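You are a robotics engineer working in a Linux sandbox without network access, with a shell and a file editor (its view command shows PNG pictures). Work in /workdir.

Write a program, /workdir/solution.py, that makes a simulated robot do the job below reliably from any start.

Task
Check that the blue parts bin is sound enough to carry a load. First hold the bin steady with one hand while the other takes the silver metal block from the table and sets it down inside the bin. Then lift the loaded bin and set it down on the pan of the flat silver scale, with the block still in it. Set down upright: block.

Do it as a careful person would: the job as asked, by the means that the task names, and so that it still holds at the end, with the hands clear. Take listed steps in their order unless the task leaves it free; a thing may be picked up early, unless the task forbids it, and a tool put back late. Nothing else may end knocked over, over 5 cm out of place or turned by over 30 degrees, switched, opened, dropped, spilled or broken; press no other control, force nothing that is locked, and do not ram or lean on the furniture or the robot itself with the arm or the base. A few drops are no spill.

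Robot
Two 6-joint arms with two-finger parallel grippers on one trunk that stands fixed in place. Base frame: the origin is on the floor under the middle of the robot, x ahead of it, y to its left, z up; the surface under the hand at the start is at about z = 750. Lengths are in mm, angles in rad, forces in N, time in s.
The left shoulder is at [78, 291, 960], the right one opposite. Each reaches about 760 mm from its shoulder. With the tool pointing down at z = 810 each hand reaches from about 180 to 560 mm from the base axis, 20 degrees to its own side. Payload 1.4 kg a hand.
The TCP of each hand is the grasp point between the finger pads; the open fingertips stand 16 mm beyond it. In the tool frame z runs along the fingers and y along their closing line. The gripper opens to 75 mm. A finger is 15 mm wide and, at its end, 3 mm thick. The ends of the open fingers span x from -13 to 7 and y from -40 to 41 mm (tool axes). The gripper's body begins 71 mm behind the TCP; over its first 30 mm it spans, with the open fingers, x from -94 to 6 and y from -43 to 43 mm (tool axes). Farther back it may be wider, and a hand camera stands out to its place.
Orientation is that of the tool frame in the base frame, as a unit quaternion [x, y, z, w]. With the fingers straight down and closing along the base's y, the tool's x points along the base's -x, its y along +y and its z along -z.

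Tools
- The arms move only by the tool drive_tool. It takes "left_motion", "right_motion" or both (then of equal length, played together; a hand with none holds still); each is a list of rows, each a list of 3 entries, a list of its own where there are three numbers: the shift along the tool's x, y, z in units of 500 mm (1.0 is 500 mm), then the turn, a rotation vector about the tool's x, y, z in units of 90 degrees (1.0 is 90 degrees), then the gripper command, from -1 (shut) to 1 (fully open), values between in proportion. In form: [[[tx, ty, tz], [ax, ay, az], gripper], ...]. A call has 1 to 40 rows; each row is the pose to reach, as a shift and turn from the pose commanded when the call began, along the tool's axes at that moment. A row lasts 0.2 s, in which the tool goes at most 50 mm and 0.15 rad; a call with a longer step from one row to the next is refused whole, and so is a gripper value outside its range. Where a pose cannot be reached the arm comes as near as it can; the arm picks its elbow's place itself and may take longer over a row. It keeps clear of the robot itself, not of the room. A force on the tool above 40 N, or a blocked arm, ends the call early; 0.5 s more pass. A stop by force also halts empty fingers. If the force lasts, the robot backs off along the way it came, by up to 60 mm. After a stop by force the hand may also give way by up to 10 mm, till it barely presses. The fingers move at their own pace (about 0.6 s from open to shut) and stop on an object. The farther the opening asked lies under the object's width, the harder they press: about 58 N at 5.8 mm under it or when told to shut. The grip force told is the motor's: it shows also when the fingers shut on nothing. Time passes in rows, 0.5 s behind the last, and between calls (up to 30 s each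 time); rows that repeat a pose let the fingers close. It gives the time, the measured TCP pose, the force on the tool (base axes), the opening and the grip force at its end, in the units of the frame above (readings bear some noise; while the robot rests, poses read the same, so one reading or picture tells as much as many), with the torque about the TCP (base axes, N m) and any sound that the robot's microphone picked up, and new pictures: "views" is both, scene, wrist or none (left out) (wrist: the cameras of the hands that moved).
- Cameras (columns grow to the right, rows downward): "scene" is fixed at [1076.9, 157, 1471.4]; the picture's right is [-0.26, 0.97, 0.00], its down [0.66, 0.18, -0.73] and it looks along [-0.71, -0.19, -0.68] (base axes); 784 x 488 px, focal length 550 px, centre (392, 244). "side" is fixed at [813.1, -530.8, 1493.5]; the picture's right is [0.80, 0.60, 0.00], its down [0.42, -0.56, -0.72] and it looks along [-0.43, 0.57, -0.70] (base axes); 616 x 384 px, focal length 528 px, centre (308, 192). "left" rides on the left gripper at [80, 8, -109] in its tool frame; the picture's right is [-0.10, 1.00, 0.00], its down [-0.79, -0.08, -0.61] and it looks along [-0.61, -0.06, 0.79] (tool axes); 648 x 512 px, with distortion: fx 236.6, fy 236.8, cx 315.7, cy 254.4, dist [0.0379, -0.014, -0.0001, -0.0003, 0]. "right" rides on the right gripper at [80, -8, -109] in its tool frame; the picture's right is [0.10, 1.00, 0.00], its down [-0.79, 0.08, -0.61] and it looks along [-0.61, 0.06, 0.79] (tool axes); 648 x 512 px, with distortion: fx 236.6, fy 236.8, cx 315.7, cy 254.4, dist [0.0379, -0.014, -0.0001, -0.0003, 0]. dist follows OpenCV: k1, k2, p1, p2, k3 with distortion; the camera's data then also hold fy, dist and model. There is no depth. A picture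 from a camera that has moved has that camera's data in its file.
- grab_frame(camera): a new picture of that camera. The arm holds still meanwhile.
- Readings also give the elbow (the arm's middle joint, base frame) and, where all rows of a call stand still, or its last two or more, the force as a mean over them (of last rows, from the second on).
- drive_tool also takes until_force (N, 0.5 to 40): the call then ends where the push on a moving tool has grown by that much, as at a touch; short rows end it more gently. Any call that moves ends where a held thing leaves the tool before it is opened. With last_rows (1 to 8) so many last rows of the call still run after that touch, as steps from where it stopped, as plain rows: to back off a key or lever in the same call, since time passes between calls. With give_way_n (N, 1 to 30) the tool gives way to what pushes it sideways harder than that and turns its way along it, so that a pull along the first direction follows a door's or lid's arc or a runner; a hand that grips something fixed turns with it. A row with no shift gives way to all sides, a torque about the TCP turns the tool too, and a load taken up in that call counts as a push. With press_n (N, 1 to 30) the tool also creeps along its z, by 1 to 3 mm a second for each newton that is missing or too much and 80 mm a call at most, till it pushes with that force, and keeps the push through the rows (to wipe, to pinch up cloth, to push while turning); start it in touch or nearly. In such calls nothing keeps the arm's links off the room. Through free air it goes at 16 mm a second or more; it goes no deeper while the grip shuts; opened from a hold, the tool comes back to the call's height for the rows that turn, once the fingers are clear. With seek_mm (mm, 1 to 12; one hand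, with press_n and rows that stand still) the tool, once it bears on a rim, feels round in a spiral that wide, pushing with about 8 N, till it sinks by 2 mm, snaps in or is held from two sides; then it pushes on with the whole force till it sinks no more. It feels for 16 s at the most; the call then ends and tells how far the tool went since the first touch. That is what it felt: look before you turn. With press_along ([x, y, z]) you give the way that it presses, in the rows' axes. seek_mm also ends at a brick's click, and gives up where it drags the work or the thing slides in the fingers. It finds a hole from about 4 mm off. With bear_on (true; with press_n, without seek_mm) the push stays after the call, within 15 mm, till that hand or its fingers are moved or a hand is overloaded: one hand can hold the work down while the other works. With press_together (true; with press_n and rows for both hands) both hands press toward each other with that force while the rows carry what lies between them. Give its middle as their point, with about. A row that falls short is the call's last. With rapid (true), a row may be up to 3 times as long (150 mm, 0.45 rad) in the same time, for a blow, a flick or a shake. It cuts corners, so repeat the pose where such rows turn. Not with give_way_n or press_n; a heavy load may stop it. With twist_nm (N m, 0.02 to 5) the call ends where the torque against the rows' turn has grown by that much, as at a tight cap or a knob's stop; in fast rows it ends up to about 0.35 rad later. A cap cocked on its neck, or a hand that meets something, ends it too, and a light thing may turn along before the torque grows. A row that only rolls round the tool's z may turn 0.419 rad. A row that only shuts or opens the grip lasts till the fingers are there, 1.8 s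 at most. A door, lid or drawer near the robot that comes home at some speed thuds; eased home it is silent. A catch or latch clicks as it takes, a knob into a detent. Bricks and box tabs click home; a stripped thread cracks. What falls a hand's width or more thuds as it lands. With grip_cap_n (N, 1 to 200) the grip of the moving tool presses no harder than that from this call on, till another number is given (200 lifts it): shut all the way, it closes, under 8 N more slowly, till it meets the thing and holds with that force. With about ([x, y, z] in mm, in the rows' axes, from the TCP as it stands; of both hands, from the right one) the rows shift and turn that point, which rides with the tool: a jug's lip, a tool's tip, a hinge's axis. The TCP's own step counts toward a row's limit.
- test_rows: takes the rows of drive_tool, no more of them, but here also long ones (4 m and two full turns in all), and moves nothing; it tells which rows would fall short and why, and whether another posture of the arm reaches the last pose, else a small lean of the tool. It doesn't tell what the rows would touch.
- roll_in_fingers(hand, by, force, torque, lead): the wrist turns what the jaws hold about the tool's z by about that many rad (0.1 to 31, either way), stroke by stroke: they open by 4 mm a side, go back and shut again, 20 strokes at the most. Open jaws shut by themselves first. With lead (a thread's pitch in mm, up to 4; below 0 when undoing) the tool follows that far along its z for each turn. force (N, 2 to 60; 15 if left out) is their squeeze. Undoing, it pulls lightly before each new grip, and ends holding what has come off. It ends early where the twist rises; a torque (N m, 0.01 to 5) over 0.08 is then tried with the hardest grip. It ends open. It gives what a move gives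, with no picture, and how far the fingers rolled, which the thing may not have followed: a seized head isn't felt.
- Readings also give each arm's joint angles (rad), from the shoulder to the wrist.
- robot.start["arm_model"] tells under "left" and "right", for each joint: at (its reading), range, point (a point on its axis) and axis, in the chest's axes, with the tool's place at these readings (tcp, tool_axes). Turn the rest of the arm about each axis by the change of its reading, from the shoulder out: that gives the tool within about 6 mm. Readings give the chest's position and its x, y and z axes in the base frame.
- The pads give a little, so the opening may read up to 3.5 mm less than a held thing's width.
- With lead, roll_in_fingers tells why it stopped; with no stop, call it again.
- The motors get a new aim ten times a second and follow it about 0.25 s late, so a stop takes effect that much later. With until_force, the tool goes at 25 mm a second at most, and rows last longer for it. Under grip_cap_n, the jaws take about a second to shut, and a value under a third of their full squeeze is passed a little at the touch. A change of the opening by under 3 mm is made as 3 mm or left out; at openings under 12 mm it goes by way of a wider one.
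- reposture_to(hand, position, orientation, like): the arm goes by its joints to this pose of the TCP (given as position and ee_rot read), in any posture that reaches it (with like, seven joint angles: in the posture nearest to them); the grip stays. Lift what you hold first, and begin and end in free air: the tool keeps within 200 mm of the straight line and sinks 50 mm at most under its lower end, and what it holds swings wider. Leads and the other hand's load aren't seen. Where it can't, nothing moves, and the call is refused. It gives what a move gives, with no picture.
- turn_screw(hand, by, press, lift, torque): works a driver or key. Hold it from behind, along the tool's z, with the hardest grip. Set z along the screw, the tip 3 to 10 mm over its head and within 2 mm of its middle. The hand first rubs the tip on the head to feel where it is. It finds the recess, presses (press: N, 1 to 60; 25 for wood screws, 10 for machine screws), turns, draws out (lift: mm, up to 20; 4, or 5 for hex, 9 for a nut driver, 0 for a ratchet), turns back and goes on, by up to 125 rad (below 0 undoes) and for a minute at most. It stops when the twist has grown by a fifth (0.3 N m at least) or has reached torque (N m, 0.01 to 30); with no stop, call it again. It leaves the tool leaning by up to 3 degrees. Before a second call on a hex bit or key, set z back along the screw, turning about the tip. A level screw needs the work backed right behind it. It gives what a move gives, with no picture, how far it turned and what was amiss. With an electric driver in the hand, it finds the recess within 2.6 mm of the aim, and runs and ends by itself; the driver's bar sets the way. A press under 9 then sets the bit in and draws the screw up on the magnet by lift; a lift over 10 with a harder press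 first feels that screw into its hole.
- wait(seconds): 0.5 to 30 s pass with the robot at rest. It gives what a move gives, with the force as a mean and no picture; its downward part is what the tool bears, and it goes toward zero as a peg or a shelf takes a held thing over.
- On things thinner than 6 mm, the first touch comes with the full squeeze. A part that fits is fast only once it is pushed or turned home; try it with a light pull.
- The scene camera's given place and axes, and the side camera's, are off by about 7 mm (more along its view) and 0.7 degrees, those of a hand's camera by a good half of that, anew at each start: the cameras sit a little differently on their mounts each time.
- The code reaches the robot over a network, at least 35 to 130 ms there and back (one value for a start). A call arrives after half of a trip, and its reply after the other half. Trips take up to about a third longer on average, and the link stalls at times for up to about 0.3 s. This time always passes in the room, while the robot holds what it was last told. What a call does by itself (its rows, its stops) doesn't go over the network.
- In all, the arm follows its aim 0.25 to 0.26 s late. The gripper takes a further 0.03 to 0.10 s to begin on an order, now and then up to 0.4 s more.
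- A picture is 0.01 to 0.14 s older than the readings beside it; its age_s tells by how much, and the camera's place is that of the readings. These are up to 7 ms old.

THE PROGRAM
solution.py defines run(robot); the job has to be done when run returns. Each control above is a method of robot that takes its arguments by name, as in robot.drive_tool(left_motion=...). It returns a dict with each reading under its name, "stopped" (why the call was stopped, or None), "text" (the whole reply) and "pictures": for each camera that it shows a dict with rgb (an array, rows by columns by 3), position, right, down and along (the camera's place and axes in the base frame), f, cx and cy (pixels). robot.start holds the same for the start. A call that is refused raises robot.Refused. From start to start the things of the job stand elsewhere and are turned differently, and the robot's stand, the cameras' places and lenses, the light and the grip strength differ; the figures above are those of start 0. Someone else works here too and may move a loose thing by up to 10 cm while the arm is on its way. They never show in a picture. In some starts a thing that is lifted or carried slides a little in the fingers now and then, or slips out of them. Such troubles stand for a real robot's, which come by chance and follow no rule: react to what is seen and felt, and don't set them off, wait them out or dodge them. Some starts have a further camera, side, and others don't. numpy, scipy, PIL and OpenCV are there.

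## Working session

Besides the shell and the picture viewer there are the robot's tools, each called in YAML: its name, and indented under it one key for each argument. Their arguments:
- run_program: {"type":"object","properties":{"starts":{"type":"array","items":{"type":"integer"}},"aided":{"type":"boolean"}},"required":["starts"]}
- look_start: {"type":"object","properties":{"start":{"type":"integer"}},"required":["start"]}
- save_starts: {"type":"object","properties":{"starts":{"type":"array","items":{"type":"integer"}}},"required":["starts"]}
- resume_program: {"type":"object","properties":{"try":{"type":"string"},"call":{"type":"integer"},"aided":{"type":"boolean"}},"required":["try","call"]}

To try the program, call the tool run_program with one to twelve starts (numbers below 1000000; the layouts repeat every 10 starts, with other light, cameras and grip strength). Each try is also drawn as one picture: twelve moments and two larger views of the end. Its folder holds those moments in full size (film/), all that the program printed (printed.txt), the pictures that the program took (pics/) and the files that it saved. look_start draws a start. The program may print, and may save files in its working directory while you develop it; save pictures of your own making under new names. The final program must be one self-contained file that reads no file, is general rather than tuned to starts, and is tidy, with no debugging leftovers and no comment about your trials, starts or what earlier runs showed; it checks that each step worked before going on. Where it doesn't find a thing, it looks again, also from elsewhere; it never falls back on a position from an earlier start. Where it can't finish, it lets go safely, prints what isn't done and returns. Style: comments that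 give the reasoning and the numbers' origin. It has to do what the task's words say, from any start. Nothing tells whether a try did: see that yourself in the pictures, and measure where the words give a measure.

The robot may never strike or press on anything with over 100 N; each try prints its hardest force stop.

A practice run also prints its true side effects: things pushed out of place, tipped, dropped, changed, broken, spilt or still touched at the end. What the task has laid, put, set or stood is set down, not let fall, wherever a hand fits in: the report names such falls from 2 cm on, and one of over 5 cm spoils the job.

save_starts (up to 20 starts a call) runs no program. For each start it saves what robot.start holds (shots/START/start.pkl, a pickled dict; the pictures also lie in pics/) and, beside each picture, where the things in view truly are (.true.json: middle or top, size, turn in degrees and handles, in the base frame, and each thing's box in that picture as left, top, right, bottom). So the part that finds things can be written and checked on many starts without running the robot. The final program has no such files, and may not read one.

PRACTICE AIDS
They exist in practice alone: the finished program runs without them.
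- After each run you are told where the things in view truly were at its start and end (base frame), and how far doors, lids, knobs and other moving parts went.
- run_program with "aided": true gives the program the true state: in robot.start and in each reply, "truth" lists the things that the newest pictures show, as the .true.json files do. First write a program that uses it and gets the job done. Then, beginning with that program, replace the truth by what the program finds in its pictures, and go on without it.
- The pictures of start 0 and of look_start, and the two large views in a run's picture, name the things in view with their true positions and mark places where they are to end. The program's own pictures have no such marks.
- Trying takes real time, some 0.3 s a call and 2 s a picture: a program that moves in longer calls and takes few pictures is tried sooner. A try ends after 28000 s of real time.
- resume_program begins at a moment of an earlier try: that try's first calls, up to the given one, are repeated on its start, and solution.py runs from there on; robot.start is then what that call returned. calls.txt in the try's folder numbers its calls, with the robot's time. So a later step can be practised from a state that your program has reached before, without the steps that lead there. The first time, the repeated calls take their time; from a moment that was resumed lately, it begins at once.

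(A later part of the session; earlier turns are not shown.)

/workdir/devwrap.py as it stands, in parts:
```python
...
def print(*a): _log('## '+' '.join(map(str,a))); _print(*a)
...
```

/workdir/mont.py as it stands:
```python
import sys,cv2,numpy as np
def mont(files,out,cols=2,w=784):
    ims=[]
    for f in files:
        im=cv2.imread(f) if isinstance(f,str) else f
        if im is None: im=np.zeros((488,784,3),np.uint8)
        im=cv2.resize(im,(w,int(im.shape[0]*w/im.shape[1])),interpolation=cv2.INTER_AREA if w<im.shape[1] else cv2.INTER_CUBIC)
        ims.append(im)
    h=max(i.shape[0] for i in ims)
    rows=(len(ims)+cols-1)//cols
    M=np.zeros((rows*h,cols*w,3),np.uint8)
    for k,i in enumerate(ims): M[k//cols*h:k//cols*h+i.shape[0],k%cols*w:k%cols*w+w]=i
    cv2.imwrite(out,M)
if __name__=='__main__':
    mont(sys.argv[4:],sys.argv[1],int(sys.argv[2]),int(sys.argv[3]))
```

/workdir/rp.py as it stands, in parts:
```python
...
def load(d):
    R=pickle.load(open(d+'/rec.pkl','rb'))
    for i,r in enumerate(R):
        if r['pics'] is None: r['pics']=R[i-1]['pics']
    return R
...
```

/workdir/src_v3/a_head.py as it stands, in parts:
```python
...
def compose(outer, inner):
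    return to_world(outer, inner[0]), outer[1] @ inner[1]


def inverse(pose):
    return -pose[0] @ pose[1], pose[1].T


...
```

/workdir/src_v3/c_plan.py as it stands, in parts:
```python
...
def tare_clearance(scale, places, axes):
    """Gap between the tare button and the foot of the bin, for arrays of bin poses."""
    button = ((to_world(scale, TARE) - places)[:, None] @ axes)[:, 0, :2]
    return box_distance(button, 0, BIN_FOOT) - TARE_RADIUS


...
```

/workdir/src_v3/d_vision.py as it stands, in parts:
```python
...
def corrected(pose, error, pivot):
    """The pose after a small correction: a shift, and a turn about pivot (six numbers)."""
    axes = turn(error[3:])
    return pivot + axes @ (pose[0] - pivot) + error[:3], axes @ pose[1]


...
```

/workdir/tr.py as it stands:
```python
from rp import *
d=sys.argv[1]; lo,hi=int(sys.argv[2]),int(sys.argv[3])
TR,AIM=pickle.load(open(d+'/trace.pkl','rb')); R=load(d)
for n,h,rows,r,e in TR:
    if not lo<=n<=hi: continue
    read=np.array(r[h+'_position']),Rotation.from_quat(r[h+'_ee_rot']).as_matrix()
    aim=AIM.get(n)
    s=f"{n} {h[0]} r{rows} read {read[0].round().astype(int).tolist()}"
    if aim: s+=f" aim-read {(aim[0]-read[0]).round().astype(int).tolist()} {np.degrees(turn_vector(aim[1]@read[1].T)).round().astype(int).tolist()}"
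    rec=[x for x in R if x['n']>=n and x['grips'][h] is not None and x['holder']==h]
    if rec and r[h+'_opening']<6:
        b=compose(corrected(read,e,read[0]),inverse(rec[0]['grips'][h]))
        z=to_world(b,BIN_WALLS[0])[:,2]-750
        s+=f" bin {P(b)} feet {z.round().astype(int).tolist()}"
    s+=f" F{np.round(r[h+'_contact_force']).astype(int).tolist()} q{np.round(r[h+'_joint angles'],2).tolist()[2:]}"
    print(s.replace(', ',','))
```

```bash
cd /workdir && export OMP_NUM_THREADS=1 OPENBLAS_NUM_THREADS=1; cut -c1-170 runs/017_start32/log.txt | sed -n '6,16p;26,44p'; python3 tr.py runs/017_start15 33 62 | cut -c1-150
```

```text
10 26s see_scale 1.19 (714 107 768 y-135 t0) [713 107 768 y-135 t0] sc le
14 35s see_block 1.27 (474 -178 788 y-8 t0) [474 -175 787 y-11 t0] sc le[13,10,-4,13,-1,14] ri[2,1,0,1,-1,2]
17 41s see_bin 0.90 (554 -26 812 y28 t0) [557 -27 812 y28 t0] sc
20 44s see_bin 0.87 (554 -25 812 y28 t0) [557 -27 812 y28 t0] sc
## Trouble: the left hand does not see the bin.
24 49s see_bin 2.01 (555 -25 812 y28 t0) [557 -27 812 y28 t0] sc le[-5,4,-3,0,1,0] ri[-8,-1,3,1,-2,2]
24 49s see_scale inf (714 107 768 y-135 t0) [713 107 768 y-135 t0] 
24 49s see_block 1.35 (474 -175 787 y-10 t0) [474 -175 787 y-11 t0] sc le[-5,4,-2,0,1,0] ri[-6,0,2,1,-2,1]
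27 56s see_bin 1.38 (554 -25 813 y28 t0) [557 -27 812 y28 t0] sc le[-4,10,-4,2,0,1]
30 60s see_bin 0.88 (554 -25 813 y28 t0) [557 -27 812 y28 t0] sc
33 66s take bin left open 2.8 grip [-69.5  28.2 109.2] 59
57 102s see_block 0.73 (583 -57 791 y25 t0) [584 -60 791 y27 t0] sc
65 112s watch_bin 0.78 (555 -24 856 y28 t2) [558 -28 856 y28 t2] blk [581 -61 835 y27 t2]
65 112s see_scale inf (714 107 768 y-135 t0) [713 107 768 y-135 t0] 
72 116s watch_bin 0.74 (600 10 867 y28 t0) [603 4 868 y28 t1] blk [627 -29 848 y27 t1]
72 116s see_scale inf (714 107 768 y-135 t0) [713 107 768 y-135 t0] 
  STOP(rep) stopped (left hand): the held thing left the tool; the commanded pose is now the measured one
  SND ['heard: click']
## Trouble: it slipped out of the left hand.
81 124s see_bin 1.58 (620 42 813 y33 t0) [623 31 826 y30 t9] sc le[-8,9,-10,-3,5,3] ri[4,6,4,0,0,3]
81 124s see_scale inf (714 107 768 y-135 t0) [713 107 768 y-135 t0] 
84 130s see_bin 1.15 (619 42 815 y31 t6) [623 31 826 y30 t9] sc le[3,18,-12,1,3,2]
87 133s see_bin 0.75 (619 43 815 y31 t6) [623 31 826 y30 t9] sc
89 138s take bin left open 2.8 grip [-70.2  16.9 109.7] 58
91 138s see_bin 1.26 (614 46 815 y32 t6) [620 30 826 y31 t8] sc ri[2,6,5,1,1,3]
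99 147s watch_bin 0.71 (621 44 859 y31 t1) [625 33 867 y31 t1] blk [652 -15 846 y26 t1]
99 147s see_scale inf (714 107 768 y-135 t0) [713 107 768 y-135 t0] 
106 152s watch_bin 0.57 (674 88 867 y32 t2) [678 79 874 y31 t2] blk [707 31 855 y26 t2]
106 152s see_scale inf (714 107 768 y-135 t0) [713 107 768 y-135 t0] 
113 157s watch_bin 0.56 (728 135 866 y32 t1) [733 125 871 y32 t1] blk [761 78 851 y27 t1]
33 l r3 read [447,61,867] aim-read [3,0,10] [0,-1,-1] bin (436 -9 752 y-119 t0) feet [3,2,1,1] F[0,-2,-5] q[0.0,2.35,-0.58,1.67,0.05]
34 l r5 read [440,70,876] aim-read [10,-8,24] [-3,-4,-1] bin (424 4 759 y-121 t4) feet [17,15,0,2] F[0,-1,-8] q[0.0,2.33,-0.43,1.65,0.02]
35 l r6 read [441,72,881] aim-read [18,-17,47] [-6,-7,-1] bin (422 9 763 y-122 t5) feet [24,20,2,6] F[1,0,-8] q[0.0,2.31,-0.38,1.63,-0.0]
36 l r0 read [446,66,904] aim-read [21,-20,59] [-9,-8,0] bin (429 0 787 y-123 t3) feet [43,41,31,33] F[-1,1,-11] q[0.0,2.28,-0.34,1.61,-0.0]
37 l r0 read [450,66,911] aim-read [22,-21,65] [-9,-9,-1] bin (435 -3 796 y-122 t1) feet [48,48,43,44] F[-4,0,-8] q[0.0,2.28,-0.36,1.6,0.0]
40 l r0 read [463,70,922] aim-read [22,-20,55] [-8,-8,-1] bin (447 1 804 y-121 t1) feet [54,56,54,52] F[-7,3,-6] q[0.0,2.25,-0.36,1.58,0.0]
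41 l r0 read [475,77,915] aim-read [23,-20,56] [-8,-9,-1] bin (457 9 796 y-122 t1) feet [48,50,45,43] F[-7,3,-5] q[0.0,2.22,-0.36,1.54,-0.02]
42 l r0 read [490,81,918] aim-read [22,-18,55] [-7,-8,-1] bin (473 12 799 y-122 t1) feet [50,51,48,48] F[-8,2,-6] q[0.0,2.17,-0.36,1.51,-0.04]
43 l r0 read [503,88,919] aim-read [21,-17,54] [-7,-8,-1] bin (488 19 801 y-122 t1) feet [51,52,52,50] F[-6,1,-6] q[0.0,2.14,-0.36,1.48,-0.05]
44 l r0 read [514,93,920] aim-read [21,-16,55] [-7,-9,-1] bin (499 25 801 y-122 t0) feet [52,52,51,51] F[-6,1,-7] q[0.0,2.1,-0.35,1.46,-0.07]
47 l r0 read [517,97,919] aim-read [23,-16,56] [-7,-9,-1] bin (504 26 800 y-120 t1) feet [50,51,51,50] F[-5,2,-6] q[0.0,2.1,-0.35,1.49,-0.06]
48 l r0 read [521,102,919] aim-read [24,-16,58] [-7,-9,0] bin (511 31 800 y-117 t1) feet [50,51,51,49] F[-6,1,-6] q[0.0,2.09,-0.34,1.53,-0.04]
49 l r0 read [526,103,921] aim-read [24,-15,57] [-7,-9,0] bin (520 33 802 y-115 t1) feet [52,54,53,51] F[-4,2,-4] q[0.0,2.07,-0.33,1.57,-0.01]
50 l r0 read [530,110,920] aim-read [24,-16,58] [-7,-9,0] bin (527 40 801 y-112 t0) feet [51,52,52,51] F[-4,2,-4] q[0.0,2.07,-0.33,1.62,0.01]
51 l r0 read [533,113,917] aim-read [25,-18,61] [-7,-10,0] bin (532 44 798 y-110 t0) feet [49,49,48,47] F[-4,2,-5] q[0.0,2.06,-0.33,1.65,0.03]
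52 l r0 read [540,115,922] aim-read [24,-18,60] [-7,-9,0] bin (544 46 804 y-107 t0) feet [53,53,55,54] F[-8,5,-6] q[0.0,2.03,-0.32,1.7,0.06]
53 l r0 read [541,118,921] aim-read [25,-17,60] [-7,-10,0] bin (546 49 802 y-105 t0) feet [52,53,51,51] F[-6,3,-6] q[0.0,2.02,-0.3,1.73,0.08]
54 l r0 read [546,120,920] aim-read [25,-17,61] [-7,-10,0] bin (555 52 801 y-102 t0) feet [51,52,51,50] F[-9,5,-7] q[0.0,2.0,-0.3,1.76,0.1]
55 l r0 read [550,124,921] aim-read [26,-17,60] [-7,-10,0] bin (562 57 803 y-100 t0) feet [52,53,53,52] F[-1,1,-7] q[0.0,1.98,-0.28,1.81,0.13]
58 l r0 read [553,127,922] aim-read [26,-17,60] [-7,-10,0] bin (574 61 799 y-97 t1) feet [51,50,48,49] F[-5,4,-6] q[0.0,1.96,-0.26,1.85,0.15]
59 l r0 read [556,128,921] aim-read [26,-16,61] [-8,-11,1] bin (579 63 799 y-95 t1) feet [51,49,46,48] F[-7,3,-7] q[0.0,1.94,-0.25,1.88,0.18]
60 l r0 read [560,131,922] aim-read [27,-16,61] [-8,-11,1] bin (586 67 800 y-92 t1) feet [51,51,49,49] F[-8,4,-6] q[0.0,1.92,-0.24,1.92,0.21]
61 l r0 read [564,133,922] aim-read [27,-16,62] [-7,-11,1] bin (593 70 800 y-90 t0) feet [51,51,50,50] F[-5,3,-6] q[0.0,1.9,-0.22,1.96,0.24]
62 l r0 read [567,135,922] aim-read [27,-16,62] [-7,-11,1] bin (600 74 801 y-87 t0) feet [52,51,51,51] F[-8,5,-7] q[0.0,1.87,-0.2,2.0,0.27]
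```

View /workdir/runs/017_start32/film.png

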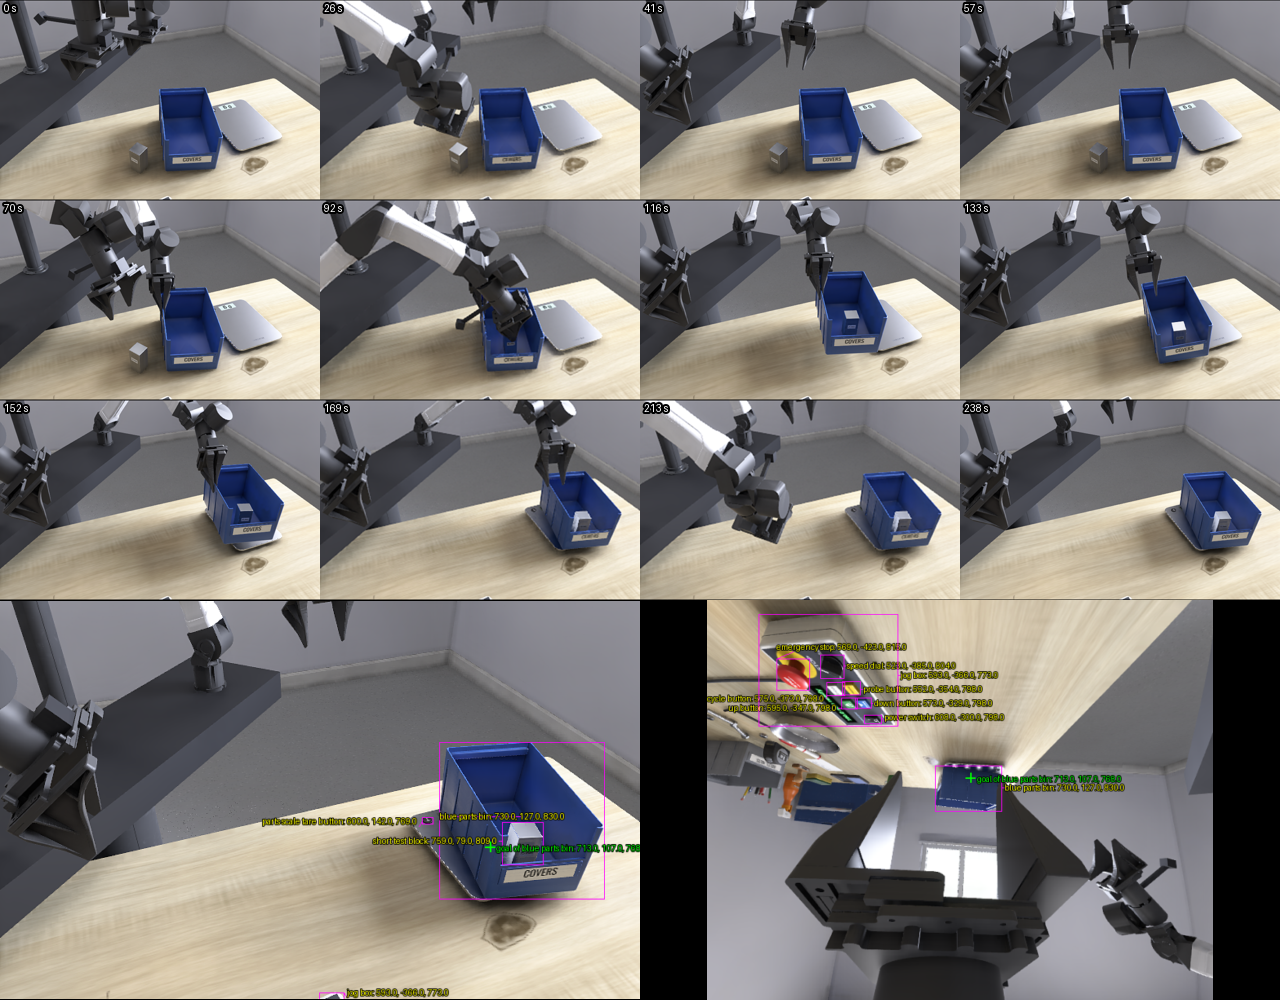

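```bash
cd /workdir && export OMP_NUM_THREADS=1 OPENBLAS_NUM_THREADS=1; cut -c1-150 runs/017_start32/log.txt | sed -n '47,62p'; python3 - <<'EOF'
import re,glob,numpy as np
A=[]
for f in glob.glob('/workdir/runs/0*/log.txt'):
    for l in open(f):
        for m in re.finditer(r'(le|ri)\[([-\d,]+)\]',l):
            e=np.array(m.group(2).split(','),float); A.append((np.linalg.norm(e[:3]),np.linalg.norm(e[3:]),f[14:26],l[:60]))
a=np.array([x[:2] for x in A]); print(len(a),np.percentile(a,[50,90,99,99.7],axis=0).T)
for x in sorted(A,key=lambda x:-x[1])[:14]: print(round(x[0]),round(x[1],1),x[2:])
EOF
cat > t27.py <<'EOF'
from rp import *
for d in sorted(glob.glob(sys.argv[1])):
    R=load(d); TR,AIM=pickle.load(open(d+'/trace.pkl','rb')); c=[]
    for n,h,rows,r,e in TR:
        rec=[x for x in R if x['n']>=n and x['name']=='watch_bin' and x['holder']==h]
        if rec and rows==0 and 1<r[h+'_opening']<6:
            read=np.array(r[h+'_position']),Rotation.from_quat(r[h+'_ee_rot']).as_matrix()
            b=compose(corrected(read,e,read[0]),inverse(rec[0]['grips'][h]))
            c.append(tare_clearance(rec[0]['pre']['scale'],b[0][None],b[1][None])[0])
    c=np.array(c); print(d[5:],len(c),'over',(c<0).sum(),'near',(c<12).sum(),c[::3].round().astype(int).tolist())
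EOF
python3 t27.py 'runs/017_*'
```

```text
121 161s watch_bin 0.73 (730 142 842 y33 t2) [733 127 851 y31 t1] blk [761 80 831 y26 t1]
123 165s set_down (727 137 768 y32 t0) held (726 138 760 y33 t0) F [-0.6, 0.0, 1.1]
129 173s see_bin 1.31 (725 132 830 y31 t0) [730 127 830 y31 t0] sc le[-3,19,-5,1,1,-1] ri[2,5,6,1,-1,2]
129 173s see_scale 0.00 None [713 107 768 y-135 t0] 
130 182s look_at True left [702.  119.5 787.5] [0. 0. 1.]
133 182s see_scale 0.42 (694 110 768 y-126 t0) [713 107 768 y-135 t0] ri
134 190s look_at False right [702.  119.5 787.5] [0. 0. 1.]
135 198s look_at True left [450.   0. 750.] [0. 0. 1.]
138 198s see_scale 0.00 None [713 107 768 y-135 t0] 
140 213s look_at True right [450.   0. 750.] [0. 0. 1.]
143 213s see_scale inf (714 107 768 y-135 t0) [713 107 768 y-135 t0] 
147 220s see_block 0.49 (756 84 810 y29 t0) [759 79 809 y27 t0] sc
147 220s look_at False left [793.2  80.3 787.5] [0. 0. 1.]
147 220s look_at False right [793.2  80.3 787.5] [0. 0. 1.]
148 230s look_at True left [450.   0. 750.] [0. 0. 1.]
151 230s see_block 0.73 (756 84 809 y28 t0) [759 79 809 y27 t0] sc le[-1,16,-3,1,0,-1]
773 [[ 6.40312424 12.88409873 20.02498439 23.85039617]
 [ 3.31662479  5.74456265  6.63324958  6.90779244]]
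17 19.1 ('017_start32/', '14 35s see_block 1.27 (474 -178 788 y-8 t0) [474 -175 787 y-')
31 12.0 ('007_start11/', '38 54s see_block 0.92 (248 -58 787 y27 t0) [257 -64 787 y-86')
9 7.0 ('008_start15/', '19 27s see_block 0.85 (260 -100 788 y5 t0) [259 -96 787 y-86')
9 6.7 ('017_start15/', '14 25s see_block 0.90 (256 -99 788 y5 t0) [259 -96 787 y-86 ')
10 6.7 ('017_start15/', '17 27s see_block 1.00 (257 -99 788 y5 t0) [259 -96 787 y-86 ')
7 6.6 ('008_start15/', '47 64s see_bin 2.44 (440 -13 812 y-118 t0) [438 -9 812 y-117')
5 6.6 ('008_start15/', '47 64s see_bin 2.42 (440 -13 812 y-118 t0) [438 -9 812 y-117')
5 6.6 ('008_start15/', '47 64s see_bin 2.43 (440 -12 812 y-118 t0) [438 -9 812 y-117')
5 6.6 ('008_start15/', '47 64s see_bin 2.43 (440 -12 812 y-118 t0) [438 -9 812 y-117')
16 6.6 ('017_start32/', '81 124s see_bin 1.58 (620 42 813 y33 t0) [623 31 826 y30 t9]')
8 6.4 ('010_start15/', '14 24s see_block 1.00 (255 -99 788 y5 t0) [259 -96 787 y-86 ')
6 6.4 ('008_start15/', '47 64s see_block 1.38 (199 -111 768 y48 t90) [198 -108 768 y')
4 6.4 ('008_start15/', '61 89s see_bin 2.36 (440 -12 812 y-118 t0) [438 -9 812 y-117')
3 6.4 ('008_start15/', '61 89s see_bin 2.36 (440 -11 812 y-118 t0) [438 -9 812 y-117')
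017_start13 30 over 13 near 15 [133, 115, 78, 36, -3, -26, -33, -42, -7, 32]
017_start15 40 over 0 near 1 [135, 113, 77, 63, 44, 31, 21, 15, 12, 19, 20, 25, 31, 29]
017_start24 36 over 0 near 0 [148, 142, 103, 83, 65, 49, 39, 31, 31, 28, 30, 23]
017_start30 38 over 0 near 0 [137, 137, 105, 84, 65, 54, 39, 32, 28, 29, 29, 31, 33]
017_start32 25 over 14 near 16 [42, 21, -7, -35, -33, -40, -3, 22, 26]
```

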